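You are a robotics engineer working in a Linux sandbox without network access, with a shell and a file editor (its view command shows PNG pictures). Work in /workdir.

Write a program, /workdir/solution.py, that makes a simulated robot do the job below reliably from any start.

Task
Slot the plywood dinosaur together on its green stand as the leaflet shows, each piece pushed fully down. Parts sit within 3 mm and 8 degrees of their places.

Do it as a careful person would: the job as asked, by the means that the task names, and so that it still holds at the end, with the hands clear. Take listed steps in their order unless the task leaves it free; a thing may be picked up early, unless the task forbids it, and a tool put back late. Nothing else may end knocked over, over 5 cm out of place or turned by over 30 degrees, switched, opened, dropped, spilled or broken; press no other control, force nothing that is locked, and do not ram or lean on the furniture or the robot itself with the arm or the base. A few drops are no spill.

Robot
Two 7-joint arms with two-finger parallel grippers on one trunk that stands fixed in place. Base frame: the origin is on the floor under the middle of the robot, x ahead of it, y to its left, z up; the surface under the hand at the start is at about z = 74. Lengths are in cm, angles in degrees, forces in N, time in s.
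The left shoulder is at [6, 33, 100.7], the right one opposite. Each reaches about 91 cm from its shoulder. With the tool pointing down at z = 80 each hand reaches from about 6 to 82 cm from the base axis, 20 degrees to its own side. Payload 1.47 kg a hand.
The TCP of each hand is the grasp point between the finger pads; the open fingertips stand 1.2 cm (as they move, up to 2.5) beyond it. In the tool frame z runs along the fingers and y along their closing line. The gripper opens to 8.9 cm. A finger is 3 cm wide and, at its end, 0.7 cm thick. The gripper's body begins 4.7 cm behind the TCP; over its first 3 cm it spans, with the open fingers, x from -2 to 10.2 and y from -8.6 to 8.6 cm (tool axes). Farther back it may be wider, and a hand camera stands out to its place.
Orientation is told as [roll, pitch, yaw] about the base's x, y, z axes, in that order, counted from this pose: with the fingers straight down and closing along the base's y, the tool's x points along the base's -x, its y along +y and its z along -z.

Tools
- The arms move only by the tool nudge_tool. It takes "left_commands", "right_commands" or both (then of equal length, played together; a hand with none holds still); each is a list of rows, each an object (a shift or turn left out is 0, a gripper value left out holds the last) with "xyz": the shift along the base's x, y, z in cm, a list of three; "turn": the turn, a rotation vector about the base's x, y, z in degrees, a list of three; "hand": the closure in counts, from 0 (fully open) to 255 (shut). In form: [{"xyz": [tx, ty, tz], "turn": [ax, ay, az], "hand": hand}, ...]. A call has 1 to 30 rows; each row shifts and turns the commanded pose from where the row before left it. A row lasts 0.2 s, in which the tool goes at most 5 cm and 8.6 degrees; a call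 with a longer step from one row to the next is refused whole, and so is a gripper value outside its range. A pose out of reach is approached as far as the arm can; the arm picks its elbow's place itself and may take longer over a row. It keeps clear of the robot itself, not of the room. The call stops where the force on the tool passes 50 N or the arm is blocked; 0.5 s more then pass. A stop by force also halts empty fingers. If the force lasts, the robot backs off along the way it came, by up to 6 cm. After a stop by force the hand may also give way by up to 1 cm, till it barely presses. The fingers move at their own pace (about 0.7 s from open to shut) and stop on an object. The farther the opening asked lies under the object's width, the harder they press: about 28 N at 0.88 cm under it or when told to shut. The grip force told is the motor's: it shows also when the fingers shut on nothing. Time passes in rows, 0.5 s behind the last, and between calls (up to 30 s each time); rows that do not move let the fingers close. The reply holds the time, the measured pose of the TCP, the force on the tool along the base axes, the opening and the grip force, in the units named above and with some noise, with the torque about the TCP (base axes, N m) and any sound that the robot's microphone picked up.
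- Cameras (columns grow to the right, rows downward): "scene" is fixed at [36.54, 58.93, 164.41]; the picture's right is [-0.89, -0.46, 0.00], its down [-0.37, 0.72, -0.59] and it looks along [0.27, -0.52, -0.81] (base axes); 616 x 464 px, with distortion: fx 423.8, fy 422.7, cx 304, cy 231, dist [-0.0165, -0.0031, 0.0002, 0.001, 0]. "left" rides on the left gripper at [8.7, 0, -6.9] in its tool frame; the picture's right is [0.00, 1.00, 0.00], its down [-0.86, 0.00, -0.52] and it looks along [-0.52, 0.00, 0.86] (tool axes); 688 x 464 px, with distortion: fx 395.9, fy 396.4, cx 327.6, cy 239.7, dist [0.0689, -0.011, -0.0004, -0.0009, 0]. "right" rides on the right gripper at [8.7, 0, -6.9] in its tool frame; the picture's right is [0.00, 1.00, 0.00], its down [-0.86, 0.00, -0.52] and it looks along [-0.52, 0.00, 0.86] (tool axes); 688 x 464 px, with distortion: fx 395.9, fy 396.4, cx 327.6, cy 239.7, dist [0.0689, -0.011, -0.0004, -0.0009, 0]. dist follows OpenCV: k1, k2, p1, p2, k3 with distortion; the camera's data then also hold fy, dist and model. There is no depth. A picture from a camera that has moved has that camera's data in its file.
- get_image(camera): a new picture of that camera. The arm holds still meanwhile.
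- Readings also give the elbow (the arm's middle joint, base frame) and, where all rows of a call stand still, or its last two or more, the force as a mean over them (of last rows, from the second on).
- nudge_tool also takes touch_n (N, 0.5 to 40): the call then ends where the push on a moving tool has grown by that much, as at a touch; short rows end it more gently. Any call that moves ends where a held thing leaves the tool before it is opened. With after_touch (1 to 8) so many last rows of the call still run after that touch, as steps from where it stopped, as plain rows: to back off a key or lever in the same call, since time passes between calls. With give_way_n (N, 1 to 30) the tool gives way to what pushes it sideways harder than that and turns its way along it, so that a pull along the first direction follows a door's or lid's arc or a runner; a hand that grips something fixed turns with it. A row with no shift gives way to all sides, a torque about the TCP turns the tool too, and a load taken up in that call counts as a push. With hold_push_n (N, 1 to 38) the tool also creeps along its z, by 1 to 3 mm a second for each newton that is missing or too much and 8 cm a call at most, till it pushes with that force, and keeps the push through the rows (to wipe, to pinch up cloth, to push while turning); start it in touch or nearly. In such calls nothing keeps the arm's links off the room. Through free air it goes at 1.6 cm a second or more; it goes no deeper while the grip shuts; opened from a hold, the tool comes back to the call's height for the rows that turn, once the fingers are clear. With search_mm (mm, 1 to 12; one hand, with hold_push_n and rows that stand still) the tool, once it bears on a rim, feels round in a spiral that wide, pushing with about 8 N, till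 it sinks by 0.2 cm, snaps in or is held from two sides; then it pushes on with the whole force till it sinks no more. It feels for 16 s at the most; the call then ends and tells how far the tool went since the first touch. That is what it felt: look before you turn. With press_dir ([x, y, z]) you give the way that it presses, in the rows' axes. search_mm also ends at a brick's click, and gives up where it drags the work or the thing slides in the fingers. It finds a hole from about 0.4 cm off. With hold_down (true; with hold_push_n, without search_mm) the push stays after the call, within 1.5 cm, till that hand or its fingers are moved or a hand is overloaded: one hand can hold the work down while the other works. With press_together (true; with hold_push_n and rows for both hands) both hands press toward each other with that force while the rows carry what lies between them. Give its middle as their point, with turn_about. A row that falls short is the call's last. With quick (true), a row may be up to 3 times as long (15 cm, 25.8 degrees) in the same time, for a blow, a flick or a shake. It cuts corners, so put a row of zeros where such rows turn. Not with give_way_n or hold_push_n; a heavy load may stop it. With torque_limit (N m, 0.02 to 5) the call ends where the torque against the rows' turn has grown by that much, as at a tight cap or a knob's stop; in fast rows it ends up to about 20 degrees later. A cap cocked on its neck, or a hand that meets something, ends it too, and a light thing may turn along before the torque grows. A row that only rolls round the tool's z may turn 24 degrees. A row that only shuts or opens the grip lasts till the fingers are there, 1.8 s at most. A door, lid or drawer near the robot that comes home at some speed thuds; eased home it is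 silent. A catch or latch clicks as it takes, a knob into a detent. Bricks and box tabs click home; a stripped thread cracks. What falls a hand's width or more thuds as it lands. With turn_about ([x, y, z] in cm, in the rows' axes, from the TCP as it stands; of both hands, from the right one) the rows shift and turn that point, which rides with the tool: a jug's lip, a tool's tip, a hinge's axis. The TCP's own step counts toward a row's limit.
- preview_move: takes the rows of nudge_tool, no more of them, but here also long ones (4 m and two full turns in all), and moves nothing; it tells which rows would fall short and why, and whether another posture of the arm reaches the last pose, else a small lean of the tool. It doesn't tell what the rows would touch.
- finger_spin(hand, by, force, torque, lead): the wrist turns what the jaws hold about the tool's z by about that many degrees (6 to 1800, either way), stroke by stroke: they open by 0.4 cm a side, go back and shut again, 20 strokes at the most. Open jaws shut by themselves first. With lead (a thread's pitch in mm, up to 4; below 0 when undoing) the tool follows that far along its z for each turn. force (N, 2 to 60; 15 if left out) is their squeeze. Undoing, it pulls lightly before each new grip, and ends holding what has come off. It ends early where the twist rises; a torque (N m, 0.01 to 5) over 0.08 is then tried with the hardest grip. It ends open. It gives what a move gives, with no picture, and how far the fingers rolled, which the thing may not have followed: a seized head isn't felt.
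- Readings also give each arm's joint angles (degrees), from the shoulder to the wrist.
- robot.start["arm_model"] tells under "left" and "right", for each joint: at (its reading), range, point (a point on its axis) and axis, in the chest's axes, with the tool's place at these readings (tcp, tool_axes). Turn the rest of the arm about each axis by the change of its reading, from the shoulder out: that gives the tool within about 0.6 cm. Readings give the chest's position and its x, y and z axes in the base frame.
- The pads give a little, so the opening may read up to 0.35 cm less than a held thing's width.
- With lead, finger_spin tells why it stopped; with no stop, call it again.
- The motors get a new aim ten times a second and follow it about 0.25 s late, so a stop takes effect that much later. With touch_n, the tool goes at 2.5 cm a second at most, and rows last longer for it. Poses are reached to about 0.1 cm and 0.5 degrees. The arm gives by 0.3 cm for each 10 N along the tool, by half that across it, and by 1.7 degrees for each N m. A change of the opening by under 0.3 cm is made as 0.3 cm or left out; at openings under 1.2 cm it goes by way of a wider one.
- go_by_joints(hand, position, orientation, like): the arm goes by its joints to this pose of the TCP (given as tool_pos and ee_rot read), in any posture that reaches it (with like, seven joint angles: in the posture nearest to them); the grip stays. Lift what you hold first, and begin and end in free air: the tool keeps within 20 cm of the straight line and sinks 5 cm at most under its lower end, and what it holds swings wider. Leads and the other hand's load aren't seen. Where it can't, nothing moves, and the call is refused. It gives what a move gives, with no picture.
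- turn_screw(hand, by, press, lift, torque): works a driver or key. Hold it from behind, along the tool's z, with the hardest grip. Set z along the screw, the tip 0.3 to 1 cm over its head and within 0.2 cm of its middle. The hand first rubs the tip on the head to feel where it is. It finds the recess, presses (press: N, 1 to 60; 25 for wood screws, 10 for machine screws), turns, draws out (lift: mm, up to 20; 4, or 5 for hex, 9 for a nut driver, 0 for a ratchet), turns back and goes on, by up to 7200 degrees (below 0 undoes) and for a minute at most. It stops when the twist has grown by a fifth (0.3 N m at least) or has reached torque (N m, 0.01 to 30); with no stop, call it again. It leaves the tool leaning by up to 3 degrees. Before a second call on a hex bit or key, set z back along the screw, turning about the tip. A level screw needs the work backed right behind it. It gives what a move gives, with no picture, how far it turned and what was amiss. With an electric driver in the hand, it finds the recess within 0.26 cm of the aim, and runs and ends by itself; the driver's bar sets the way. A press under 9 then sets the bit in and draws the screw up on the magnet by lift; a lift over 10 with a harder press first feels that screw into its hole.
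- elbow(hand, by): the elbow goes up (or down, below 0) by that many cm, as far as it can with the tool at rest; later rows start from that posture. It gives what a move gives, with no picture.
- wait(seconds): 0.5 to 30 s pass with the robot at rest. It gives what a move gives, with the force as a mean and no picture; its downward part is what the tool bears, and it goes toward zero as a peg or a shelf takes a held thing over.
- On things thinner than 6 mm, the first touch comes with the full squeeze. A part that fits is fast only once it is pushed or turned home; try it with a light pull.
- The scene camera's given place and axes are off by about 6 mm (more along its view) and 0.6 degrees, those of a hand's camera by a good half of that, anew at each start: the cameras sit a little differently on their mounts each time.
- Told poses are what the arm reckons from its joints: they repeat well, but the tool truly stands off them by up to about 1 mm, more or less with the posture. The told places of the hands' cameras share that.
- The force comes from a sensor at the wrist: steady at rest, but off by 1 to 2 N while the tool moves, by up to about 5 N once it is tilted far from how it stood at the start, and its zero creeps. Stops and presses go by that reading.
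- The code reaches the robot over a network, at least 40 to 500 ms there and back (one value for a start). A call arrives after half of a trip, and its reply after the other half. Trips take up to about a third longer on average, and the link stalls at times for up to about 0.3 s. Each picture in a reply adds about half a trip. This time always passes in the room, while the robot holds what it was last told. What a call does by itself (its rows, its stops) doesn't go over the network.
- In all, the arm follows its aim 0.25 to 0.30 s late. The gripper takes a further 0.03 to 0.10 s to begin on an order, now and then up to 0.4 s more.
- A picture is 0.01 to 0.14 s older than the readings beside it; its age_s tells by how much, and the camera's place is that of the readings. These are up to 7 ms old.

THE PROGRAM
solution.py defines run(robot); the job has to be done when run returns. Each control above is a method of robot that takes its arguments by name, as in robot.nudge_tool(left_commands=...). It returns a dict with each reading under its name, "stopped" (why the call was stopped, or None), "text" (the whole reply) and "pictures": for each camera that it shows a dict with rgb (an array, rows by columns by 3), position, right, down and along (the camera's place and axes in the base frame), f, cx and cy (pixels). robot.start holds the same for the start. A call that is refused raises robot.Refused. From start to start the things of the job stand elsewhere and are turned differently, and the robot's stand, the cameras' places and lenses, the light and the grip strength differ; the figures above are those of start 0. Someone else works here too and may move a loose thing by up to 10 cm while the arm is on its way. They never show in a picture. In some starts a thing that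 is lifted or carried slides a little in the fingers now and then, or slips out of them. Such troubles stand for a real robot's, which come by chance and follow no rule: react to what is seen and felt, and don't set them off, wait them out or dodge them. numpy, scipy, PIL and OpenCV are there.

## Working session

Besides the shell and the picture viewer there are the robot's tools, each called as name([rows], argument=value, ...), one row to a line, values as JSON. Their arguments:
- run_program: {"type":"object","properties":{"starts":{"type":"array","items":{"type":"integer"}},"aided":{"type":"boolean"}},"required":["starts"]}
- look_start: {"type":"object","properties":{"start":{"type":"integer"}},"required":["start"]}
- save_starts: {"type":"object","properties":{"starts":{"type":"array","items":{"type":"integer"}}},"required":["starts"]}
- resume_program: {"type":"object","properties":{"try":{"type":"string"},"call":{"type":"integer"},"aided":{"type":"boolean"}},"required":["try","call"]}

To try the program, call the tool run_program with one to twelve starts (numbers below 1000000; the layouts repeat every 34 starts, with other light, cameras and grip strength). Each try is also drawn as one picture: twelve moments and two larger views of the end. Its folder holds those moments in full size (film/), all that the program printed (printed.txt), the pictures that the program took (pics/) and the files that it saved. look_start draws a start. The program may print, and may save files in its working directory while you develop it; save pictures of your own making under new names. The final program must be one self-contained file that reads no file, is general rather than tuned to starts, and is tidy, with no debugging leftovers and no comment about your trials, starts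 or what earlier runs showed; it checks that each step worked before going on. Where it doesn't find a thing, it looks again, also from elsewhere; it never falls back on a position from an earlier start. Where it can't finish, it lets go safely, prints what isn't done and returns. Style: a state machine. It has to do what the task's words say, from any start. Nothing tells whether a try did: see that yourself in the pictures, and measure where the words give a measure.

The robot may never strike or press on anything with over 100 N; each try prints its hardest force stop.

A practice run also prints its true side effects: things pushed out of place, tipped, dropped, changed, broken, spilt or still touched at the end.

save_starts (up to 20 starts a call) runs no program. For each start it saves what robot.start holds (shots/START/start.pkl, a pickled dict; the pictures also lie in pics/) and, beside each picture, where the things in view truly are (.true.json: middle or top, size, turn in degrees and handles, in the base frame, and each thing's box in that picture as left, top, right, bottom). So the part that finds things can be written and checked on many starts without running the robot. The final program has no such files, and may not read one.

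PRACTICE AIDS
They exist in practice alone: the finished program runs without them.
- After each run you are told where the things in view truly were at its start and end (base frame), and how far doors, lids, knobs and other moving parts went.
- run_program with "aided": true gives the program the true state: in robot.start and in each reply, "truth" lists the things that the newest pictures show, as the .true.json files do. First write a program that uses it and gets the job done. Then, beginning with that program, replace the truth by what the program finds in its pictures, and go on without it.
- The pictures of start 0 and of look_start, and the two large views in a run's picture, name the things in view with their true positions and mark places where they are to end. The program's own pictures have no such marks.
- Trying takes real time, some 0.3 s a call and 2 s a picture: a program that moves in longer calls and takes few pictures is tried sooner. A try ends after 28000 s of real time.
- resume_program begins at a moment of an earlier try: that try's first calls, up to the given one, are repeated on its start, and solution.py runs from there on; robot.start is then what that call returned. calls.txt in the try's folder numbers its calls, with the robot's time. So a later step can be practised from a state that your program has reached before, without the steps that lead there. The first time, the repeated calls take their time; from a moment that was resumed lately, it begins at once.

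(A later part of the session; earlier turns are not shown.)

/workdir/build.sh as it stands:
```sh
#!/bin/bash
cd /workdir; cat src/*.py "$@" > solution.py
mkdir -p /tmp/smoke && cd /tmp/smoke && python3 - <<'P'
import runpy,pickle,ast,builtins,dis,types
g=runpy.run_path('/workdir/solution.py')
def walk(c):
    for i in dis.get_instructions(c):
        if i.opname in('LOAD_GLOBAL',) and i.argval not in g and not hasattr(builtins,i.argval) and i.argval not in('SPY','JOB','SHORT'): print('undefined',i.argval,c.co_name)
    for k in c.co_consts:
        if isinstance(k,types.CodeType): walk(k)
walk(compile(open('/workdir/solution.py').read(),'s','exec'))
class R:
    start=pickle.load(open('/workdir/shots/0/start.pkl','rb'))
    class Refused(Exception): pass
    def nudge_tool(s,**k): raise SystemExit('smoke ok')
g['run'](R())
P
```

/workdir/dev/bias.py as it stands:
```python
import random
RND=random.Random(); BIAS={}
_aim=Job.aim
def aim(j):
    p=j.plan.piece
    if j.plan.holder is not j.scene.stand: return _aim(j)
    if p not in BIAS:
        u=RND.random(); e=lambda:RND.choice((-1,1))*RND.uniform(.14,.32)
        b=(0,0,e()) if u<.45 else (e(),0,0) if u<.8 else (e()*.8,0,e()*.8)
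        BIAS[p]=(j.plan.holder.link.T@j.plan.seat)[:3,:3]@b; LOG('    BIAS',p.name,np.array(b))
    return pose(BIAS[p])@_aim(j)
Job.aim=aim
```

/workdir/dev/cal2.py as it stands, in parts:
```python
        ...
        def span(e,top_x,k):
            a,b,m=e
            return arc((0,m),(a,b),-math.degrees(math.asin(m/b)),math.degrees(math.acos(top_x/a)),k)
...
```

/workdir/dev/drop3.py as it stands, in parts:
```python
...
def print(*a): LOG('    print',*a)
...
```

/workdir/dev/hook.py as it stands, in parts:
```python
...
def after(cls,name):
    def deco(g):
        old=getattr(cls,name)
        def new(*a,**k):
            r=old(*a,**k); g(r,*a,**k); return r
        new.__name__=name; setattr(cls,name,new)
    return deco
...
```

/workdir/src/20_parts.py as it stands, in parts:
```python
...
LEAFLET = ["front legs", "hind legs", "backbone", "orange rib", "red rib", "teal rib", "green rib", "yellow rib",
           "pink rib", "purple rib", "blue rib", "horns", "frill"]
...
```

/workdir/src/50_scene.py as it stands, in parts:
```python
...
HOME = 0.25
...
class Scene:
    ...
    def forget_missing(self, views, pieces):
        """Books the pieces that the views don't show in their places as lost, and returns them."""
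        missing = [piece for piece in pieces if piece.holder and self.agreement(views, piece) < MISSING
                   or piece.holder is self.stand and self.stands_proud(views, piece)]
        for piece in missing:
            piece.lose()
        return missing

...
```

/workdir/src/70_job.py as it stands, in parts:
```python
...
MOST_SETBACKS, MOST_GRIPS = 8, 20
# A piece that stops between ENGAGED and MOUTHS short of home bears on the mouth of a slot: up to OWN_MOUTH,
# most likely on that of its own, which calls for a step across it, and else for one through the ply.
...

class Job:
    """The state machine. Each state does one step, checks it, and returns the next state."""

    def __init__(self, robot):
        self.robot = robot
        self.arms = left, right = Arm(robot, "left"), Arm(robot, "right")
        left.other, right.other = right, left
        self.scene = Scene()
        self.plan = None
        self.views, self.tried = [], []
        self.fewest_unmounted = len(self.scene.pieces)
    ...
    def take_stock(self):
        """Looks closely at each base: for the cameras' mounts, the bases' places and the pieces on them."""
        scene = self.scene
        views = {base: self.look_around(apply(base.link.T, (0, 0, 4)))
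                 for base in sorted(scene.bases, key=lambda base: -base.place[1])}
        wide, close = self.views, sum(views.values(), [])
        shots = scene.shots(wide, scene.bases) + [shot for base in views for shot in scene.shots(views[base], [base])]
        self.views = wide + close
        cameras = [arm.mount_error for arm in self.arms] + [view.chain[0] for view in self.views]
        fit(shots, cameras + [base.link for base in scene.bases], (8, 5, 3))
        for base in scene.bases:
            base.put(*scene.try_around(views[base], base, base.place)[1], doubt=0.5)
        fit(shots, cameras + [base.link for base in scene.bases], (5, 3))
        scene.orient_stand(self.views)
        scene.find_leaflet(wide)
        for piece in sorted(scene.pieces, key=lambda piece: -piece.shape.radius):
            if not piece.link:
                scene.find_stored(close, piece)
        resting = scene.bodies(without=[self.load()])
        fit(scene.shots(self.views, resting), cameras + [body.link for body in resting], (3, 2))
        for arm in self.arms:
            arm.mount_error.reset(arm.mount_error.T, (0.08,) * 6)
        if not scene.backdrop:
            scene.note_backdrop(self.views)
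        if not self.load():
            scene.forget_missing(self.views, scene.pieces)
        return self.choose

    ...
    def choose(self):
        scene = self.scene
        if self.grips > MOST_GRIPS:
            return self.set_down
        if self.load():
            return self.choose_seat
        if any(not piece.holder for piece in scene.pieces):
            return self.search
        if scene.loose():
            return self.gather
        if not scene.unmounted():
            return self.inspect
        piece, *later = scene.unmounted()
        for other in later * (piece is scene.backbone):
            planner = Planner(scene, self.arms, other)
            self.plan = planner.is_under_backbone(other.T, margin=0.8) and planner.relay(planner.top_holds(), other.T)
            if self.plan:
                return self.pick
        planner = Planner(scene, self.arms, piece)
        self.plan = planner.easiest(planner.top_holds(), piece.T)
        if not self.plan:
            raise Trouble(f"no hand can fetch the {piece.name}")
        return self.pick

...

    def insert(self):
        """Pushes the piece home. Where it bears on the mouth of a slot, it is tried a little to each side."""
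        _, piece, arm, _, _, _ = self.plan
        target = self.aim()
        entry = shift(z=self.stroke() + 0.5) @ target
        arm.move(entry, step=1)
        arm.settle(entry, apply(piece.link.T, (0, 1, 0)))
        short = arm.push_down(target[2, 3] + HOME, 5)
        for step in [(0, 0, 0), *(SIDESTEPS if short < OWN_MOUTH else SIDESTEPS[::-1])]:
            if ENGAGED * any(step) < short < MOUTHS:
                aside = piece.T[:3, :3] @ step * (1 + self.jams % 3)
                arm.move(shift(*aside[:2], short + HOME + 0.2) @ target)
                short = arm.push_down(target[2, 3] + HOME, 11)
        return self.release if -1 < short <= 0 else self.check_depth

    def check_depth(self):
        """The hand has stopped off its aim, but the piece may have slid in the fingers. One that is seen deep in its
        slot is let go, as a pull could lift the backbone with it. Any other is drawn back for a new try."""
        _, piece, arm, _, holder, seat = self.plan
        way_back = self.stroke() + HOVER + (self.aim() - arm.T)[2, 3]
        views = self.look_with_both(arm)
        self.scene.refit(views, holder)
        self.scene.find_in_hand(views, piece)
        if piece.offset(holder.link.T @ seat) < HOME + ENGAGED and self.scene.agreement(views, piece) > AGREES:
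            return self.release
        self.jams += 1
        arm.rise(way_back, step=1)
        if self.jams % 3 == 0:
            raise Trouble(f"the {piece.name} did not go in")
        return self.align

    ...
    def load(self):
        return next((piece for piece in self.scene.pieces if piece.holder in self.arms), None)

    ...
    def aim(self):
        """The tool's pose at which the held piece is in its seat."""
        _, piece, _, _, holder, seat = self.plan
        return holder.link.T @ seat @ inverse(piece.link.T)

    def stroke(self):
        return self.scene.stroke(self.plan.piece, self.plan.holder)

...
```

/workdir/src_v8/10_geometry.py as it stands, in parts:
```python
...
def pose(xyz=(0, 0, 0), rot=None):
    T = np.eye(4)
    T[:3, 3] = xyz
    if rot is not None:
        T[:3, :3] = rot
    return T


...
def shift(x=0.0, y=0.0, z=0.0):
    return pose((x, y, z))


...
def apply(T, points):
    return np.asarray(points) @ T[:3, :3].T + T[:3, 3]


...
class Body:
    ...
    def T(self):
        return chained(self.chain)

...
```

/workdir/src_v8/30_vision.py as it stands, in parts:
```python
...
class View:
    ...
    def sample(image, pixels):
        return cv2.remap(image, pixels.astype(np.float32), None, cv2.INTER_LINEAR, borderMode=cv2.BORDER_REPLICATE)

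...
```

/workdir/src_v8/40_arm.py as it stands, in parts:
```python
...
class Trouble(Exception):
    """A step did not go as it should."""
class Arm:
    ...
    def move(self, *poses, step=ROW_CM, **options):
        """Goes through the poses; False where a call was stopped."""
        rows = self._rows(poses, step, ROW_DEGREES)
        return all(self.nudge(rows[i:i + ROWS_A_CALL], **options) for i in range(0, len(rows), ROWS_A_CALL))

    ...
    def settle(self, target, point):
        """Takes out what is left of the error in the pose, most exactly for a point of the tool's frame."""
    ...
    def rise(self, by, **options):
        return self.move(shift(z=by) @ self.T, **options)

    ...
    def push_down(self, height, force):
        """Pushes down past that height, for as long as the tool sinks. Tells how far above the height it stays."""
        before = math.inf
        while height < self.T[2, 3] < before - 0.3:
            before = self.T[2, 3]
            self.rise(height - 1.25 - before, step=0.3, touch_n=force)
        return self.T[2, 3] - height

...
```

run_program(starts=[517,449], aided=true)

```text
start 517: the program ran to its end; ended at 5026 s after 2718 calls; force stops 0; side effects: none; picture: runs/047_start517/film.png
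truly, at the start (base frame, cm): dinosaur stand middle [70.1, 24.6, 75.3], turned -105.0 degrees; dinosaur backbone middle [50.2, 22.2, 78.8], turned -89.0 degrees; front legs piece middle [67.2, 52.8, 82.1], turned -89.0 degrees; hind legs piece middle [72.6, -7.7, 82.2], turned -78.0 degrees; dinosaur rib middle [67.3, 45.9, 79.6], turned -89.0 degrees; dinosaur rib middle [67.1, 56.3, 80.3], turned -89.0 degrees; dinosaur rib middle [74.1, -14.5, 80.7], turned -78.0 degrees; dinosaur rib middle [71.1, -0.9, 80.5], turned -78.0 degrees; dinosaur rib middle [67.2, 49.4, 80.0], turned -89.0 degrees; dinosaur rib middle [74.9, -18.0, 79.1], turned -78.0 degrees; dinosaur rib middle [71.9, -4.3, 78.1], turned -78.0 degrees; neck frill middle [73.4, -11.1, 79.0], turned -78.0 degrees; grooved batten middle [50.2, 22.1, 75.1], turned -89.0 degrees; slotted parts block middle [73.0, -9.4, 75.1], turned -78.0 degrees
truly, at the end (base frame, cm): dinosaur stand middle [70.1, 24.6, 75.3], turned -105.0 degrees; dinosaur backbone middle [70.2, 24.9, 87.0], turned -105.0 degrees; front legs piece middle [71.8, 31.1, 82.1], turned -105.0 degrees; hind legs piece middle [69.9, 23.8, 79.0], turned -110.0 degrees; dinosaur rib middle [72.6, 33.8, 87.0], turned -105.0 degrees; dinosaur rib middle [71.1, 28.4, 87.6], turned -105.0 degrees; dinosaur rib middle [70.4, 25.7, 87.6], turned 75.0 degrees; dinosaur rib middle [69.6, 23.0, 87.6], turned -105.0 degrees; dinosaur rib middle [68.9, 20.3, 87.7], turned -105.0 degrees; dinosaur rib middle [67.5, 14.9, 86.6], turned 75.0 degrees; dinosaur rib middle [66.8, 12.2, 85.5], turned -105.0 degrees; dinosaur rib middle [66.0, 9.5, 84.5], turned -105.0 degrees; neck frill middle [73.3, 36.5, 88.8], turned 75.0 degrees; horns piece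 middle [74.0, 39.2, 88.3], turned -105.0 degrees; slotted parts block middle [67.1, 54.0, 75.1], turned -89.0 degrees
Setback: the backbone did not go in.
Setback: the stand is no longer where it was.
Setback: the stand is no longer where it was.
Setback: the pink rib did not go in.
Setback: the stand is no longer where it was.
Setback: the pink rib did not go in.
Setback: the stand is no longer where it was.
Setback: the blue rib did not go in.
Setback: not every piece is seen in its place.
Setback: no hand can get at the hind legs.
Setback: no hand can get at the hind legs.
Setback: no hand can get at the hind legs.
Setback: no hand can get at the hind legs.
Setback: no hand can get at the hind legs.
Setback: no hand can get at the hind legs.
Setback: no hand can get at the hind legs.
Setback: no hand can get at the hind legs.
Not mounted: hind legs, horns.

start 449: the program ran to its end; ended at 1385 s after 911 calls; force stops 0; side effects: none; picture: runs/047_start449/film.png
truly, at the start (base frame, cm): dinosaur stand middle [70.1, 24.6, 75.3], turned -105.0 degrees; dinosaur backbone middle [50.2, 22.2, 78.8], turned -89.0 degrees; front legs piece middle [67.2, 52.8, 82.1], turned -89.0 degrees; hind legs piece middle [72.6, -7.7, 82.2], turned -78.0 degrees; dinosaur rib middle [67.3, 45.9, 79.6], turned -89.0 degrees; dinosaur rib middle [67.1, 56.3, 80.3], turned -89.0 degrees; dinosaur rib middle [74.1, -14.5, 80.7], turned -78.0 degrees; dinosaur rib middle [71.1, -0.9, 80.5], turned -78.0 degrees; dinosaur rib middle [67.2, 49.4, 80.0], turned -89.0 degrees; dinosaur rib middle [74.9, -18.0, 79.1], turned -78.0 degrees; dinosaur rib middle [66.9, 63.3, 78.6], turned -89.0 degrees; dinosaur rib middle [71.9, -4.3, 78.1], turned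 -78.0 degrees; neck frill middle [73.4, -11.1, 79.0], turned -78.0 degrees; horns piece middle [66.9, 59.8, 78.8], turned -89.0 degrees; grooved batten middle [50.2, 22.1, 75.1], turned -89.0 degrees; slotted parts block middle [73.0, -9.4, 75.1], turned -78.0 degrees
truly, at the end (base frame, cm): dinosaur stand middle [70.1, 24.6, 75.3], turned -105.0 degrees; dinosaur backbone middle [70.1, 24.8, 87.2], turned -105.0 degrees; front legs piece middle [71.8, 31.0, 82.1], turned -105.0 degrees; hind legs piece middle [68.2, 17.5, 82.2], turned -105.0 degrees; dinosaur rib middle [72.6, 33.7, 86.9], turned -105.0 degrees; dinosaur rib middle [71.1, 28.3, 87.7], turned -105.0 degrees; dinosaur rib middle [70.4, 25.6, 87.8], turned 74.0 degrees; dinosaur rib middle [69.6, 22.9, 87.8], turned -105.0 degrees; dinosaur rib middle [68.9, 20.2, 88.1], turned -105.0 degrees; dinosaur rib middle [67.4, 14.8, 87.1], turned 75.0 degrees; dinosaur rib middle [66.7, 12.1, 86.1], turned -105.0 degrees; dinosaur rib middle [65.9, 9.4, 85.2], turned -105.0 degrees; neck frill middle [73.3, 36.4, 88.6], turned 75.0 degrees; horns piece middle [74.0, 39.1, 88.0], turned -105.0 degrees; slotted parts block middle [67.1, 54.6, 75.1], turned -89.0 degrees
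Setback: the horns did not go in.
Setback: the horns did not go in.
All pieces are mounted.
```

```bash
cd /workdir; for s in 517 449; do echo == $s; grep -E "BIAS|INSERT|TROUBLE|TILTED|missing|mounts" runs/047_start$s/log.txt | sed -E 's/\[[^]]*\] shorts//; s/ +/ /g' | cut -c1-150 | head -$([ $s = 517 ] && echo 36 || echo 60); done
```

```text
== 517
 mounts [([ 0.53, 0.25, 0.03, -0.35, -0. , -0.29]), ([ 0.16, 0.65, -0.26, -0.16, 0.17, 0.03])] [([ 69.97, 24.52, -104.98]), ([ 50.05, 21.96, -88.62]),
 BIAS front legs [0.22 0. 0. ]
 INSERT front legs [ 1.64 1.64 1.66 1.67 -0.03] NOTE
 BIAS hind legs [-0.16 0. 0. ]
 INSERT hind legs [ 1.57 1.55 1.39 -0.01] NOTE
 BIAS backbone [0. 0. 0.22]
 INSERT backbone [1.74 1.56 1.57 1.51 1.59 1.41 1.42 1.6 1.36 1.4 ] NOTE
 !!! TILTED 154 {'name': 'hind legs piece', 'centre': [68.7, 19.4, 83.4], 'size': [0.6, 11.6, 14.8], 'yaw': -105.0, 'tilt': 16, 'foot_top_z': [76.2, 9
 INSERT backbone [4.2] NOTE
 INSERT backbone [4.11 4.04] NOTE
 TROUBLE the backbone did not go in
 !!! TILTED 183 {'name': 'dinosaur backbone', 'centre': [54.1, 55.1, 106.4], 'size': [41.5, 0.6, 8.1], 'yaw': -180.0, 'tilt': 16, 'foot_top_z': [96.8,
 mounts [([ 0.53, 0.25, 0.03, -0.35, -0. , -0.29]), ([ 0.16, 0.67, -0.2 , -0.11, 0.07, 0.08])] [([ 70.04, 24.6 , -105.01]), ([ 50.06, 22.06, -88.79]),
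 INSERT backbone [0.09] 
 INSERT backbone [4.46] NOTE
 !!! TILTED 272 {'name': 'hind legs piece', 'centre': [69.9, 23.9, 79.0], 'size': [0.6, 11.6, 14.8], 'yaw': -105.0, 'tilt': 71, 'foot_top_z': [76.4, 8
 INSERT backbone [ 4.06 1.59 1.61 1.55 1.55 1.68 1.6 -0.28] NOTE
 BIAS orange rib [0.26 0. 0. ]
 INSERT orange rib [ 2.24 1.38 1.37 1.18 -0.2 ] NOTE
 BIAS red rib [0.21 0. 0. ]
 INSERT red rib [ 1.4 1.31 -0.05] NOTE
 BIAS teal rib [0. 0. 0.3]
 INSERT teal rib [0.2] 
 BIAS green rib [0. 0. 0.31]
 INSERT green rib [2.01 1.97 1.95 1.86 1.86 1.87 1.82] NOTE
 INSERT green rib [1.83 1.75 1.71 1.67 1.67 1.75 1.67] NOTE
 INSERT green rib [ 2.03 1.97 1.9 0.41 -0.27] NOTE
 INSERT yellow rib [0.13] 
 BIAS yellow rib [0. 0. 0.15]
 INSERT yellow rib [ 0.53 -0.19] 
 BIAS pink rib [0.17 0. 0. ]
 INSERT pink rib [-0.97] NOTE
 TROUBLE the stand is no longer where it was
 !!! TILTED 558 {'name': 'dinosaur rib', 'centre': [53.0, 55.0, 105.3], 'size': [0.6, 4.4, 6.6], 'yaw': -90.0, 'tilt': 21, 'foot_top_z': [101.4, 109.1
 !!! TILTED 559 {'name': 'dinosaur rib', 'centre': [53.2, 55.0, 104.9], 'size': [0.6, 4.4, 6.6], 'yaw': -90.0, 'tilt': 17, 'foot_top_z': [101.1, 108.7
 mounts [([ 0.53, 0.25, 0.03, -0.35, -0. , -0.29]), ([ 0.15, 0.6 , -0.23, -0.17, 0.1 , 0.08])] [([ 70.07, 24.62, -104.94]), ([ 49.99, 22.06, -88.89]),
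== 449
 mounts [([-0.29, 0.23, -0.62, -0.11, 0.38, -0.02]), ([ 0.24, -0.09, 0.13, -0.2 , 0.29, 0.09])] [([ 70.08, 24.72, -104.92]), ([ 50.16, 22.13, -88.57])
 BIAS front legs [ 0. 0. -0.19]
 INSERT front legs [1.82 1.81 1.79 1.8 1.78 0. ] NOTE
 BIAS hind legs [ 0. 0. -0.2]
 INSERT hind legs [1.86 1.85 1.89 0.05] NOTE
 BIAS backbone [0.15 0. 0. ]
 INSERT backbone [-0.03] 
 BIAS orange rib [ 0. 0. -0.3]
 INSERT orange rib [2.47 2.47 2.48 2.49 2.46 2.47 2.46] NOTE
 INSERT orange rib [ 2.46 2.46 2.48 2.51 -0. ] NOTE
 BIAS red rib [-0.24 0. 0. ]
 INSERT red rib [ 1.41 1.37 1.29 -0.15] NOTE
 BIAS teal rib [0. 0. 0.27]
 INSERT teal rib [2.43 2.43 2.44 0.07] NOTE
 BIAS green rib [0.31 0. 0. ]
 INSERT green rib [0.02] 
 INSERT yellow rib [0.07] 
 BIAS yellow rib [-0.18 0. 0. ]
 INSERT yellow rib [ 1.26 -0.01] 
 BIAS pink rib [ 0. 0. -0.25]
 INSERT pink rib [ 0.73 -0.34] NOTE
 BIAS purple rib [0. 0. 0.25]
 INSERT purple rib [0.02] 
 INSERT blue rib [0.05] 
 BIAS blue rib [0. 0. 0.15]
 INSERT blue rib [1.48 0.04] 
 BIAS horns [-0.16 0. 0. ]
 INSERT horns [1.55 1.51 1.44 1.4 1.44 1.41 1.45] NOTE
 INSERT horns [1.61 1.59 1.35 1.26 1.39 1.43 1.35 1.48] NOTE
 INSERT horns [1.61 1.57 1.47 1.48 1.47 1.38 1.5 ] NOTE
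 TROUBLE the horns did not go in
 !!! TILTED 580 {'name': 'horns piece', 'centre': [54.4, 55.0, 106.8], 'size': [0.6, 4.6, 8.1], 'yaw': -90.0, 'tilt': 14, 'foot_top_z': [102.3, 111.3]
 mounts [([-0.29, 0.23, -0.62, -0.11, 0.38, -0.02]), ([ 0.29, -0.05, 0.14, -0.22, 0.24, 0.2 ])] [([ 70.1 , 24.65, -105.01]), ([ 50.16, 22.11, -88.79])
 INSERT horns [0.06] 
 INSERT horns [1.64 1.57 1.5 1.55 1.49 1.37 1.39] NOTE
 INSERT horns [1.55 1.52 1.49 1.52 1.5 1.38 1.53] NOTE
 INSERT horns [1.61 1.56 1.48 1.51 1.45 1.35 1.49] NOTE
 TROUBLE the horns did not go in
 !!! TILTED 735 {'name': 'horns piece', 'centre': [54.5, 54.9, 106.9], 'size': [0.6, 4.6, 8.1], 'yaw': -90.0, 'tilt': 14, 'foot_top_z': [102.4, 111.3]
 mounts [([-0.29, 0.23, -0.62, -0.11, 0.38, -0.02]), ([ 0.29, -0.06, 0.14, -0.22, 0.24, 0.21])] [([ 70.11, 24.65, -104.98]), ([ 50.16, 22.11, -88.78])
 INSERT horns [0.08] 
 INSERT horns [ 1.53 1.5 1.4 -0.38] NOTE
 INSERT frill [0.08] 
 BIAS frill [0. 0. 0.28]
 INSERT frill [ 2.22 2.1 2.1 -0.03] NOTE
```

```bash
cd /workdir; awk '/BIAS horns/{f=1} f&&/push|depth|INSERT/{print} /TROUBLE the horns/{exit}' runs/047_start449/log.txt | sed -E 's/ +/ /g' | cut -c1-150 | head -24; echo;  awk '/BIAS backbone/{f=1} f&&/push|depth|INSERT/{print} /TILTED 154/{exit}' runs/047_start517/log.txt | sed -E 's/ +/ /g' | cut -c1-150; echo; awk '/BIAS green/{f=1} f&&/push|depth|INSERT/{print}' runs/047_start517/log.txt | sed -E 's/ +/ /g' | cut -c1-150 | head -21; grep -m3 -E "# [0-9]+ nudge" runs/047_start449/log.txt | cut -c1-420
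```

```text
 push entry [-0.15 4.71 0. 0.22 0.24 -0.1 ] F [ 0.77 0.3 -0.21] M [-0.03 0.02 -0.11]
 push 5 [-0.17 1.56 0.05 0.12 0.16 -0.2 ] F [0.53 2. 0.07] M [-0.02 0.02 -0.16]
 push 5 [-0.23 1.52 0.07 0.31 0.21 -0.51] F [0.9 2.5 0.28] M [ 0. 0.01 -0.15]
 push 11 [-0.35 1.46 0.18 0.12 -0.24 -0.6 ] F [1.77 2.6 0.05] M [ 0.06 0.01 -0.12]
 push 11 [-0.27 1.42 0.17 0.51 0.17 -0.71] F [1.68 3.3 0.08] M [ 0.06 0. -0.16]
 push 11 [-0.43 1.45 0.15 0.12 0.06 -0.5 ] F [1.36 3.5 0.06] M [ 0.07 0.01 -0.17]
 push 11 [-0.15 1.41 0.13 0.22 0.24 0.1 ] F [0.88 3.4 0.18] M [ 0.06 0.03 -0.21]
 push 11 [-0.26 1.46 -0. 0.03 -0.01 -0.3 ] F [1.69 3.5 0.9 ] M [ 0.05 0.02 -0.12]
 INSERT horns [-0.26 1.46 -0. 0.03 -0.01 -0.3 ] shorts [1.55 1.51 1.44 1.4 1.44 1.41 1.45] NOTE
[519 811s] check_depth
 NOTE depth horns [1.53 0.36] agree 0.91 err 0.2
 push entry [-0.18 4.73 -0.03 -0.45 0.15 0.07] F [ 1.11 0.4 -0.09] M [-0. 0.01 -0.16]
 push 5 [-0.24 1.61 0.02 -0.26 0.21 -0.23] F [ 1.53 2. -0.1 ] M [-0.01 0.01 -0.17]
 push 5 [-0.18 1.59 -0.03 -0.35 0.23 -0.33] F [1.1 1.9 0.22] M [ 0.02 0.01 -0.19]
 push 11 [-0.36 1.37 0.25 0.71 0.36 -0.83] F [ 2.11 3.1 -0.25] M [ 0.12 0.01 -0.18]
 push 11 [-0.43 1.28 0.27 1. 0.19 -0.93] F [ 2.38 3. -0.02] M [ 0.18 -0.01 -0.16]
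 push 11 [-0.13 1.41 0.22 0.32 0.56 -1.03] F [0.98 2.7 0.15] M [ 0.12 -0. -0.21]
 push 11 [-0.48 1.43 0.11 0.13 0.01 0.07] F [2.28 3.6 0.01] M [ 0.04 0.02 -0.2 ]
 push 11 [-0.2 1.35 0.24 0.33 0.06 -0.23] F [ 1.16 3.2 -0.31] M [ 0.15 0.01 -0.21]
 push 11 [-0.26 1.49 0.04 -0.26 0.21 -0.53] F [ 1.53 2.7 -0.1 ] M [ 0.04 0.01 -0.17]
 INSERT horns [-0.26 1.49 0.04 -0.26 0.21 -0.53] shorts [1.61 1.59 1.35 1.26 1.39 1.43 1.35 1.48] NOTE
[544 845s] check_depth
 NOTE depth horns [1.62 0.74] agree 0.87 err 0.19
 push entry [-0.1 4.65 -0.04 0.11 0.2 -0.07] F [ 1.09 -0. -0.19] M [-0.02 0.02 -0.16]

 push entry [ 0.01 4.57 0.18 -0.2 -0.01 -0.16] F [ 0.18 -0.4 0.68] M [ 0.1 -0.01 0.02]
 push 5 [-0. 1.74 0.17 -0.2 -0.11 -0.16] F [ 0.39 0.5 -0.1 ] M [ 0.06 -0. -0.02]
 push 5 [-0.09 1.56 0.14 -0.3 -0.09 -0.46] F [-0.16 -1.1 0.56] M [ 0.09 -0.01 -0.14]
 push 11 [0.01 1.56 0.12 0.38 0.04 0.34] F [-1.48 0.5 -0.12] M [ 0.13 0.03 -0.2 ]
 push 11 [-0.1 1.5 0.02 0.58 -0.1 0.44] F [-0.78 1.01 1.34] M [-0.01 -0.06 -0.14]
 push 11 [ 0.06 1.59 0.11 0.19 -0.01 0.04] F [-1.3 0.81 0.55] M [ 0.04 0.01 -0.19]
 push 11 [-0.33 1.41 0.28 0.09 -0.09 -0.46] F [-1.53 1.11 1.24] M [ 0.07 -0.02 -0.2 ]
 push 11 [-0.29 1.42 0.26 0.09 -0.09 -0.56] F [-1.75 1.21 0.78] M [ 0.06 0.01 -0.23]
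 push 11 [ 0.13 1.6 0.3 0.38 -0.06 0.24] F [-0.61 0.8 -0.36] M [ 0.1 0.02 -0.08]
 push 11 [-0.18 1.36 0.1 -0.1 0.46 -0.16] F [-1.27 1.01 0.65] M [ 0.09 -0.04 -0.27]
 push 11 [-0.04 1.4 0.1 -0.39 0.34 0.04] F [-1.11 1.71 1.23] M [ 0.04 -0.08 -0.04]
 INSERT backbone [-0.04 1.4 0.1 -0.39 0.34 0.04] shorts [1.74 1.56 1.57 1.51 1.59 1.41 1.42 1.6 1.36 1.4 ] NOTE
[151 258s] check_depth
 NOTE depth backbone [2.1 1.77] agree 0.91 err 0.17

 push entry [ 0.02 4.65 0.39 -0.21 -0.16 0.36] F [ 0.58 -0.1 -0.15] M [ 0.02 0.04 -0.09]
 push 5 [-0.07 2. 0.25 -0.03 -0.23 0.16] F [ 0.61 2.6 -0.87] M [ 0.03 0.04 -0.07]
 push 5 [-0.18 1.97 0.22 -0.02 -0.33 -0.24] F [ 0.9 2.9 -0.54] M [ 0.04 0.03 -0.09]
 push 11 [-0.07 1.95 0.3 0.16 -0. -0.24] F [ 0.53 4. -1.16] M [ 0.05 0.04 -0.06]
 push 11 [-0.02 1.85 0.26 -0.12 -0.1 0.16] F [ 0.74 4.6 -0.8 ] M [ 0.03 0.03 -0.14]
 push 11 [-0.15 1.86 0.28 0.16 0.1 -0.54] F [ 0.89 4.2 -0.22] M [-0.01 0.04 -0.1 ]
 push 11 [-0.23 1.87 0.22 0.26 0.16 -0.14] F [ 1.46 4.2 -0.78] M [ 0.04 0.04 -0.09]
 push 11 [ 0.02 1.82 0.22 -0.12 -0.5 -0.34] F [ 0.3 4.5 -0.47] M [ 0.05 0.02 -0.13]
 INSERT green rib [ 0.02 1.82 0.22 -0.12 -0.5 -0.34] shorts [2.01 1.97 1.95 1.86 1.86 1.87 1.82] NOTE
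[411 658s] check_depth
 NOTE depth green rib [1.75 0.52] agree 0.95 err 0.08
 push entry [ 0.05 4.69 0.37 0.06 -0.24 -0.14] F [ 0.5 -0.1 -0.44] M [-0.02 0.05 -0.08]
 push 5 [-0.07 1.84 0.23 0.15 -0.17 -0.24] F [ 0.57 2.4 -0.97] M [ 0.02 0.04 -0.09]
 push 5 [-0.12 1.76 0.21 0.15 -0.27 -0.74] F [ 0.6 2.9 -0.87] M [ 0.03 0.03 -0.09]
 push 11 [-0.28 1.72 0.32 -0.13 0.04 -0.64] F [ 0.93 4.3 -0.44] M [-0.01 0.04 -0.09]
 push 11 [-0.07 1.68 0.25 -0.13 0.04 -0.64] F [ 0.93 4.5 -0.44] M [ 0.03 0.02 -0.14]
 push 11 [-0.09 1.67 0.19 0.25 -0.21 0.26] F [ 0.72 4.4 -1.21] M [ 0.07 0.03 -0.09]
 push 11 [-0.22 1.76 0.39 0.06 0.06 -0.64] F [ 0.83 4.5 -0.41] M [-0.01 0.04 -0.08]
 push 11 [-0.12 1.67 0.09 -0.03 0.1 -0.04] F [ 0.83 4.3 -0.41] M [-0.01 0.03 -0.11]
 INSERT green rib [-0.12 1.67 0.09 -0.03 0.1 -0.04] shorts [1.83 1.75 1.71 1.67 1.67 1.75 1.67] NOTE
[436 691s] check_depth
```

```bash
cd /workdir; cat > dev/count_push.py <<'E'
import sys,glob,collections,re
tot=0;odd=0
for d in sorted(sum((glob.glob(f'runs/{r}_start*') for r in sys.argv[1:]),[])):
    C=[l.split() for l in open(d+'/calls.txt')]; C=[(int(c[0]),float(c[1]),c[3]) for c in C if c[0].isdigit()]
    s=''.join({'nudge_tool':'n','get_image':'i','go_by_joints':'j','preview_move':'p'}[c[2]] for c in C)
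    for k,m in enumerate(re.finditer(r'(?<=ii)n+(?=ii)',s)):
        t=[round(C[i][1]-C[i-1][1],1) for i in range(*m.span())][1:-2]
        if not t: continue
        tot+=1
        first=next((i for i,x in enumerate(t) if x>2),None)
        if first is not None and len(t)-first>1: odd+=1; print(d[-3:],k,t[first:])
print(tot,odd)
E
python3 dev/count_push.py 036 037 041 045 046
```

```text
446 7 [3.6, 1.5, 1.0, 1.9, 1.1, 2.0, 2.8]
446 12 [3.6, 2.0, 1.5, 1.0, 2.0, 1.9, 1.1, 1.9, 1.1, 2.0]
447 3 [3.5, 2.1]
447 5 [3.4, 2.2]
447 12 [3.3, 1.3, 0.8, 2.4]
448 3 [3.3, 1.2, 0.8, 2.5]
448 5 [3.4, 1.9]
448 11 [3.3, 1.3, 0.8, 2.8]
449 6 [3.4, 2.2]
450 5 [3.5, 1.4, 1.2, 2.7]
450 6 [3.5, 2.3]
452 6 [3.5, 2.2]
453 4 [3.7, 2.4]
455 3 [3.1, 1.2, 0.9, 2.7]
455 12 [3.4, 1.4, 0.9, 2.6]
456 9 [3.6, 1.4, 1.0, 2.8]
457 3 [3.5, 2.3]
457 5 [3.5, 2.2]
457 12 [3.4, 1.5, 0.9, 2.0, 1.0, 1.8, 1.0, 1.8, 1.1, 1.8, 1.0, 2.5]
459 5 [3.3, 1.2, 0.9, 2.5]
461 6 [3.3, 2.0]
462 4 [3.9, 1.6, 1.1, 2.9]
462 6 [3.8, 1.6, 1.2, 2.0, 1.1, 2.9]
462 8 [3.7, 2.5]
463 4 [3.5, 2.5]
463 6 [3.6, 2.3]
463 9 [3.6, 2.3]
463 12 [3.4, 1.7, 0.9, 2.6]
464 4 [3.5, 2.1]
464 7 [3.4, 2.2]
465 12 [3.3, 1.3, 1.0, 2.4]
469 4 [3.6, 2.0]
470 10 [3.5, 2.2]
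471 11 [3.4, 2.0]
473 6 [3.6, 2.2]
473 11 [3.5, 2.4]
474 15 [3.4, 2.1]
477 3 [3.4, 1.3, 0.8, 2.6]
477 7 [3.6, 1.9]
478 3 [3.4, 2.1]
478 5 [3.4, 2.2]
492 5 [3.2, 1.1, 0.8, 2.6]
498 5 [3.6, 2.4]
498 6 [3.5, 2.1]
498 8 [3.5, 1.3, 0.8, 2.4]
499 3 [3.4, 2.1]
499 5 [3.4, 2.0]
499 11 [3.5, 2.1]
500 7 [3.5, 2.4]
500 10 [3.6, 2.3]
501 7 [3.4, 2.1]
503 4 [3.4, 2.2]
503 5 [3.1, 1.3, 0.8, 2.6]
504 5 [3.4, 2.1]
505 6 [3.5, 1.4, 0.9, 2.8]
506 7 [3.5, 2.2]
507 5 [3.3, 1.2, 0.9, 2.7]
508 3 [3.5, 2.1]
508 5 [3.3, 2.0]
509 4 [3.7, 1.4, 1.0, 2.9]
510 3 [3.4, 2.1]
511 11 [3.7, 2.3]
513 6 [4.2, 1.5]
513 11 [3.7, 2.4]
514 6 [3.7, 2.3]
514 9 [3.6, 2.3]
516 4 [3.4, 2.1]
516 5 [3.4, 1.3, 0.8, 2.5]
516 10 [3.5, 2.2]
517 3 [2.9, 1.3, 1.0, 1.8, 0.9, 1.8, 1.0, 1.9, 0.9, 1.9]
517 4 [2.8, 1.4, 0.9, 1.8, 0.9, 1.7]
517 5 [3.0, 1.3, 1.0, 1.7, 0.9, 1.9, 0.9, 1.9, 0.9, 1.8, 1.0]
518 6 [3.2, 1.2, 0.9, 2.6]
519 5 [3.4, 2.0]
519 8 [3.5, 2.0]
520 3 [3.3, 2.1]
520 5 [3.3, 1.2, 0.9, 2.5]
520 6 [3.4, 2.2]
520 11 [3.5, 2.1]
810 79
```

```bash
cd /workdir; python3 - <<'E'
def sub(f,a,b):
    s=open(f).read(); assert s.count(a)==1,(f,a,s.count(a)); open(f,'w').write(s.replace(a,b))
J='src/70_job.py'
s=open(J).read()
a=s.index('# A piece that stops between'); b=s.index('\n\nclass Job')
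s=s[:a]+'''# A piece that stops between ENGAGED and MOUTHS short of home bears on the mouth of a slot. Beyond DEEP_SLOT, that is
# one of the backbone's, and steps along the backbone come first; below it, steps across the backbone do.
ENGAGED, DEEP_SLOT, MOUTHS = 0.7, 1.7, 2.45
SIDESTEPS = 0.17 * np.array([(0, 1, 0), (0, -1, 0), (1, 0, 0), (-1, 0, 0)])
'''+s[b:]
a=s.index('    def insert(self):'); b=s.index('    def check_depth')
s=s[:a]+'''    def insert(self):
        """Pushes the piece home. Where it bears on the mouth of a slot, it is lifted and tried a little to each side."""
        _, piece, arm, _, holder, _ = self.plan
        target = self.aim()
        entry, home = shift(z=self.stroke() + 0.5) @ target, target[2, 3] + HOME
        arm.move(entry, step=1)
        arm.settle(entry, apply(piece.link.T, (0, 1, 0)))
        short = arm.push_down(home, 5)
        steps = SIDESTEPS[::-1] if short > DEEP_SLOT else SIDESTEPS
        if 0 < short < MOUTHS:
            arm.move(shift(z=short + HOME + 0.2) @ target)
            short = arm.push_down(home, 11)
        for step in steps * (1 + self.jams % 2):
            if ENGAGED < short < MOUTHS:
                arm.rise(0.6)
                arm.move(pose(holder.link.T[:3, :3] @ step) @ shift(z=short + HOME + 0.6) @ target)
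                short = arm.push_down(home, 8)
        return self.release if -1 < short <= 0 else self.check_depth

'''+s[b:]
open(J,'w').write(s)
sub(J,'''slot is let go, as a pull could lift the backbone with it. Any other is drawn back for a new try."""''',
'''slot is let go, as a pull could lift the backbone with it. Any other is drawn back for a new try, and after
        three of them it is put aside, so that both hands are free to look everything over."""''')
sub(J,'''        if self.jams % 3 == 0:
''','''        if self.jams == 3:
            self.views = []
            return self.choose
        if self.jams % 3 == 0:
''')
sub(J,'''        if not self.load():
            scene.forget_missing(self.views, scene.pieces)
''','''        if self.load():
            self.views = []
        else:
            scene.forget_missing(self.views, scene.pieces)
''')
sub(J,'''        if any(not piece.holder for piece in scene.pieces):
''','''        if not self.views:
            return self.survey
        if any(not piece.holder for piece in scene.pieces):
''')
E
grep -n "self.views" src/70_job.py; ./build.sh dev/hook.py dev/bias.py
```

```text
22:        self.views, self.tried = [], []
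37:        self.views = []
61:        scene, self.views = self.scene, []
63:            self.views += self.look_at(np.array([x, y, TABLE_Z]), 50, [(180, 25), (None, 60)])
65:            if not base.found or scene.agreement(self.views, base) < 0.6:
66:                scene.find_base(self.views, base)
76:        wide, close = self.views, sum(views.values(), [])
78:        self.views = wide + close
79:        cameras = [arm.mount_error for arm in self.arms] + [view.chain[0] for view in self.views]
84:        scene.orient_stand(self.views)
90:        fit(scene.shots(self.views, resting), cameras + [body.link for body in resting], (3, 2))
94:            scene.note_backdrop(self.views)
96:            self.views = []
98:            scene.forget_missing(self.views, scene.pieces)
104:        _, T = Search(scene, self.views, piece).on_table(piece.last_seen)
106:        views = sorted(self.views + self.look_around(point), key=lambda view: view.distance(point))
127:        return self.choose if self.views else self.survey
137:        if not self.views:
309:            self.views = []smoke ok
```

run_program(starts=[449,446,457], aided=true)

```text
start 449: the program ran to its end; ended at 975 s after 620 calls; force stops 0; side effects: none; picture: runs/048_start449/film.png
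truly, at the start (base frame, cm): dinosaur stand middle [70.1, 24.6, 75.3], turned -105.0 degrees; dinosaur backbone middle [50.2, 22.2, 78.8], turned -89.0 degrees; front legs piece middle [67.2, 52.8, 82.1], turned -89.0 degrees; hind legs piece middle [72.6, -7.7, 82.2], turned -78.0 degrees; dinosaur rib middle [67.3, 45.9, 79.6], turned -89.0 degrees; dinosaur rib middle [67.1, 56.3, 80.3], turned -89.0 degrees; dinosaur rib middle [74.1, -14.5, 80.7], turned -78.0 degrees; dinosaur rib middle [71.1, -0.9, 80.5], turned -78.0 degrees; dinosaur rib middle [67.2, 49.4, 80.0], turned -89.0 degrees; dinosaur rib middle [74.9, -18.0, 79.1], turned -78.0 degrees; dinosaur rib middle [66.9, 63.3, 78.6], turned -89.0 degrees; dinosaur rib middle [71.9, -4.3, 78.1], turned -78.0 degrees; neck frill middle [73.4, -11.1, 79.0], turned -78.0 degrees; horns piece middle [66.9, 59.8, 78.8], turned -89.0 degrees; grooved batten middle [50.2, 22.1, 75.1], turned -89.0 degrees; slotted parts block middle [73.0, -9.4, 75.1], turned -78.0 degrees
truly, at the end (base frame, cm): dinosaur stand middle [70.1, 24.6, 75.3], turned -105.0 degrees; dinosaur backbone middle [70.1, 24.8, 87.2], turned -105.0 degrees; front legs piece middle [71.8, 31.0, 82.1], turned -105.0 degrees; hind legs piece middle [68.2, 17.5, 82.2], turned -105.0 degrees; dinosaur rib middle [72.5, 33.7, 86.9], turned -105.0 degrees; dinosaur rib middle [71.1, 28.3, 87.7], turned -105.0 degrees; dinosaur rib middle [70.4, 25.6, 87.8], turned 74.0 degrees; dinosaur rib middle [69.6, 22.9, 87.8], turned -106.0 degrees; dinosaur rib middle [68.9, 20.2, 88.1], turned -105.0 degrees; dinosaur rib middle [67.4, 14.8, 87.1], turned 75.0 degrees; dinosaur rib middle [66.7, 12.1, 86.1], turned -105.0 degrees; dinosaur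 rib middle [66.0, 9.4, 85.2], turned -105.0 degrees; neck frill middle [73.3, 36.4, 88.6], turned 75.0 degrees; horns piece middle [74.0, 39.1, 88.0], turned -105.0 degrees; slotted parts block middle [67.1, 54.6, 75.1], turned -89.0 degrees
All pieces are mounted.

start 446: the program ran to its end; ended at 923 s after 523 calls; force stops 0; side effects: none; picture: runs/048_start446/film.png
truly, at the start (base frame, cm): dinosaur stand middle [65.2, 31.4, 75.3], turned -87.0 degrees; dinosaur backbone middle [47.9, 38.9, 78.8], turned -95.0 degrees; front legs piece middle [62.6, 60.2, 82.1], turned -89.0 degrees; hind legs piece middle [65.5, 2.3, 82.2], turned -79.0 degrees; dinosaur rib middle [62.8, 53.2, 79.6], turned -89.0 degrees; dinosaur rib middle [62.5, 63.7, 80.3], turned -89.0 degrees; dinosaur rib middle [66.8, -4.5, 80.7], turned -79.0 degrees; dinosaur rib middle [64.2, 9.2, 80.5], turned -79.0 degrees; dinosaur rib middle [62.7, 56.7, 80.0], turned -89.0 degrees; dinosaur rib middle [67.5, -8.0, 79.1], turned -79.0 degrees; dinosaur rib middle [62.3, 70.7, 78.6], turned -89.0 degrees; dinosaur rib middle [64.9, 5.8, 78.1], turned -79.0 degrees; neck frill middle [66.2, -1.1, 79.0], turned -79.0 degrees; horns piece middle [62.4, 67.2, 78.8], turned -89.0 degrees; grooved batten middle [47.8, 38.8, 75.1], turned -95.0 degrees; slotted parts block middle [65.9, 0.6, 75.1], turned -79.0 degrees
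truly, at the end (base frame, cm): dinosaur stand middle [65.2, 31.4, 75.3], turned -87.0 degrees; dinosaur backbone middle [65.2, 31.6, 87.2], turned -87.0 degrees; front legs piece middle [64.8, 38.0, 82.1], turned -87.0 degrees; hind legs piece middle [65.6, 24.0, 82.2], turned -87.0 degrees; dinosaur rib middle [64.7, 40.8, 86.9], turned -87.0 degrees; dinosaur rib middle [65.0, 35.2, 87.7], turned -87.0 degrees; dinosaur rib middle [65.1, 32.4, 87.8], turned -87.0 degrees; dinosaur rib middle [65.3, 29.6, 87.8], turned -87.0 degrees; dinosaur rib middle [65.4, 26.8, 88.1], turned -87.0 degrees; dinosaur rib middle [65.7, 21.3, 87.1], turned -87.0 degrees; dinosaur rib middle [65.9, 18.5, 86.1], turned -87.0 degrees; dinosaur rib middle [66.1, 15.7, 85.2], turned -87.0 degrees; neck frill middle [64.5, 43.6, 88.6], turned -86.0 degrees; horns piece middle [64.4, 46.4, 88.0], turned -87.0 degrees; slotted parts block middle [62.5, 62.0, 75.1], turned -89.0 degrees; grooved batten middle [47.8, 38.8, 75.1], turned -95.0 degrees
All pieces are mounted.

start 457: the program ran to its end; ended at 915 s after 551 calls; force stops 0; side effects: none; picture: runs/048_start457/film.png
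truly, at the start (base frame, cm): dinosaur stand middle [68.9, 20.4, 75.3], turned -77.0 degrees; dinosaur backbone middle [50.8, 26.2, 78.8], turned -81.0 degrees; front legs piece middle [70.3, 51.5, 82.1], turned -75.0 degrees; hind legs piece middle [71.4, -12.8, 82.2], turned -61.0 degrees; dinosaur rib middle [72.1, 44.7, 79.6], turned -75.0 degrees; dinosaur rib middle [69.4, 54.9, 80.3], turned -75.0 degrees; dinosaur rib middle [74.8, -19.0, 80.7], turned -61.0 degrees; dinosaur rib middle [68.0, -6.7, 80.5], turned -61.0 degrees; dinosaur rib middle [71.2, 48.1, 80.0], turned -75.0 degrees; dinosaur rib middle [76.5, -22.0, 79.1], turned -61.0 degrees; dinosaur rib middle [67.5, 61.6, 78.6], turned -75.0 degrees; dinosaur rib middle [69.7, -9.8, 78.1], turned -61.0 degrees; neck frill middle [73.1, -15.9, 79.0], turned -61.0 degrees; horns piece middle [68.4, 58.2, 78.8], turned -75.0 degrees; grooved batten middle [50.8, 26.0, 75.1], turned -81.0 degrees; slotted parts block middle [72.2, -14.4, 75.1], turned -61.0 degrees
truly, at the end (base frame, cm): dinosaur stand middle [68.9, 20.4, 75.3], turned -77.0 degrees; dinosaur backbone middle [68.9, 20.6, 87.2], turned -77.0 degrees; front legs piece middle [67.4, 26.8, 82.1], turned -77.0 degrees; hind legs piece middle [70.5, 13.2, 82.2], turned -77.0 degrees; dinosaur rib middle [66.8, 29.6, 86.9], turned -77.0 degrees; dinosaur rib middle [68.1, 24.1, 87.7], turned -77.0 degrees; dinosaur rib middle [68.7, 21.4, 87.8], turned 103.0 degrees; dinosaur rib middle [69.3, 18.6, 87.8], turned -77.0 degrees; dinosaur rib middle [69.9, 15.9, 88.1], turned -77.0 degrees; dinosaur rib middle [71.2, 10.5, 87.1], turned -77.0 degrees; dinosaur rib middle [71.8, 7.7, 86.1], turned -77.0 degrees; dinosaur rib middle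 [72.4, 5.0, 85.2], turned -77.0 degrees; neck frill middle [66.2, 32.3, 88.6], turned 103.0 degrees; horns piece middle [65.6, 35.0, 88.0], turned -77.0 degrees; slotted parts block middle [69.8, 53.2, 75.1], turned -75.0 degrees
All pieces are mounted.
```

```bash
cd /workdir; cat > dev/bsum.sh <<'E'
for d in runs/$1_start*; do echo == $d; grep -E "BIAS|INSERT|TROUBLE|MOVED|missing|SLIDE" $d/log.txt | sed -E 's/INSERT.*\] shorts//; s/ +/ /g; s/NOTE//; s/\[ /[/' | awk '/BIAS|SLIDE/{printf "\n"} {printf "%s",$0}' | sed 's/ BIAS //; s/ rib//' | cut -c1-260; echo; done
E
bash dev/bsum.sh 048
```

```text
== runs/048_start446

front legs [0. 0. -0.22] [0.07] 
hind legs [0.3 0. 0. ] [0.15]  [0.02]  [0.05] 
backbone [0. 0. -0.16] [1.74 1.68 0.02] 
orange [0. 0. 0.27] [3.6 2.23 2.23 2.21 2.23 2.23 -0.03] 
red [0. 0. -0.18] [-0.01] 
teal [-0.15 0. 0. ] [1.59 1.59 1.53 1.54 1.5 1.63 1.63 0.5 0.11] 
green [0. 0. -0.18] [0.01] 
yellow [0.31 0. 0. ] [1.55 1.54 1.56 0.02] 
pink [0.24 0. 0. ] [-0.22] 
purple [0. 0. 0.19] [0.03] 
blue [-0.23 0. -0.17] [1.53 1.5 0.05] 
horns [0. 0. 0.28] [1.72 1.49 -0.56] 
frill [-0.31 0. 0. ] [2.04 1.94 1.96 1.98 1.87 -0.02] 

== runs/048_start449

front legs [-0.24 0. 0. ] [1.73 1.72 1.79 1.62 1.59 0.01] 
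hind legs [0. 0. -0.27] [1.87 1.87 0.05] 
backbone [0. 0. 0.31] [1.8 1.8 1.79 -0.01] 
orange [0.3 0. 0. ] [1.58 1.58 1.56 0.02] 
red [0.13 0. 0.12] [-0.08] 
teal [0. 0. 0.26] [2.4 2.4 2.37 2.38 2.38 0.02] 
green [0. 0. -0.31] [2.34 2.33 2.33 2.32 2.32 2.33 2.33 2.32 2.32 2.35 2.35]  [2.31 2.31 2.32 -0.01]  [0.03] 
yellow [-0.12 0. 0.22] [2.34 2.34 2.35 -0.03] 
pink [-0.15 0. 0. ] [0.17] 
purple [0. 0. -0.28] [1.44 1.31 -0.29]  [0.02] 
blue [0.24 0. 0. ] [1.67 1.62 1.46 0.03] 
horns [-0.13 0. -0.18] [1.64 1.58 1.53 1.52 1.5 -0.26]  [0.03] 
frill [0.25 0. 0. ] [2.01 1.93 1.95 1.91 1.88 -0.05] 

== runs/048_start457

front legs [-0.22 0. 0. ] [0.06] 
hind legs [-0.17 0. -0.14] [0.07] 
backbone [0. 0. 0.31] [1.84 1.84 1.82 0.03] 
orange [0.12 0. -0.16] [2.24 2.24 2.23 2.24 2.23 1.33 0. ] 
red [0.24 0. 0. ] [1.56 1.54 1.4 1.36 1.3 -0.1 ] 
teal [0.24 0. 0. ] [1.59 1.58 1.55 1.58 1.57 0.06] 
green [0. 0. -0.17] [0.]  [0.09] 
yellow [0.19 0. 0. ] [-0.03] 
pink [-0.19 0. 0.15] [-0.31] 
purple [0. 0. -0.29] [0.01] 
blue [0.21 0. 0. ] [1.67 1.67 1.48 1.38 1.52 1.47 0.08] 
horns [0. 0. 0.26] [2.09 2.07 1.87 -0.23]  [1.45 0.13] 
frill [-0.16 0. 0. ] [0.05] 
```

```bash
cd /workdir; cat > dev/jam3.py <<'E'
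import random
RND=random.Random(); NAMES=RND.sample(LEAFLET[4:],3); JAM=set(NAMES[:2]); UPSET={NAMES[2]}; SIGN=RND.choice((-1,1))
_aim=Job.aim
def aim(j):
    p=j.plan.piece
    if p.name in JAM and j.jams>=3: JAM.discard(p.name)
    if j.plan.holder is not j.scene.stand or p.name not in JAM: return _aim(j)
    return pose(j.scene.stand.T[:3,:3]@((.7*SIGN,0,0) if p.name==NAMES[0] else (0,.6*SIGN,0)))@_aim(j)
Job.aim=aim
@after(Job,'align')
def _(r,j):
    if j.plan.piece.name in UPSET: UPSET.clear(); raise Trouble('test upset')
E
./build.sh dev/hook.py dev/jam3.py
```

```text
smoke ok
```

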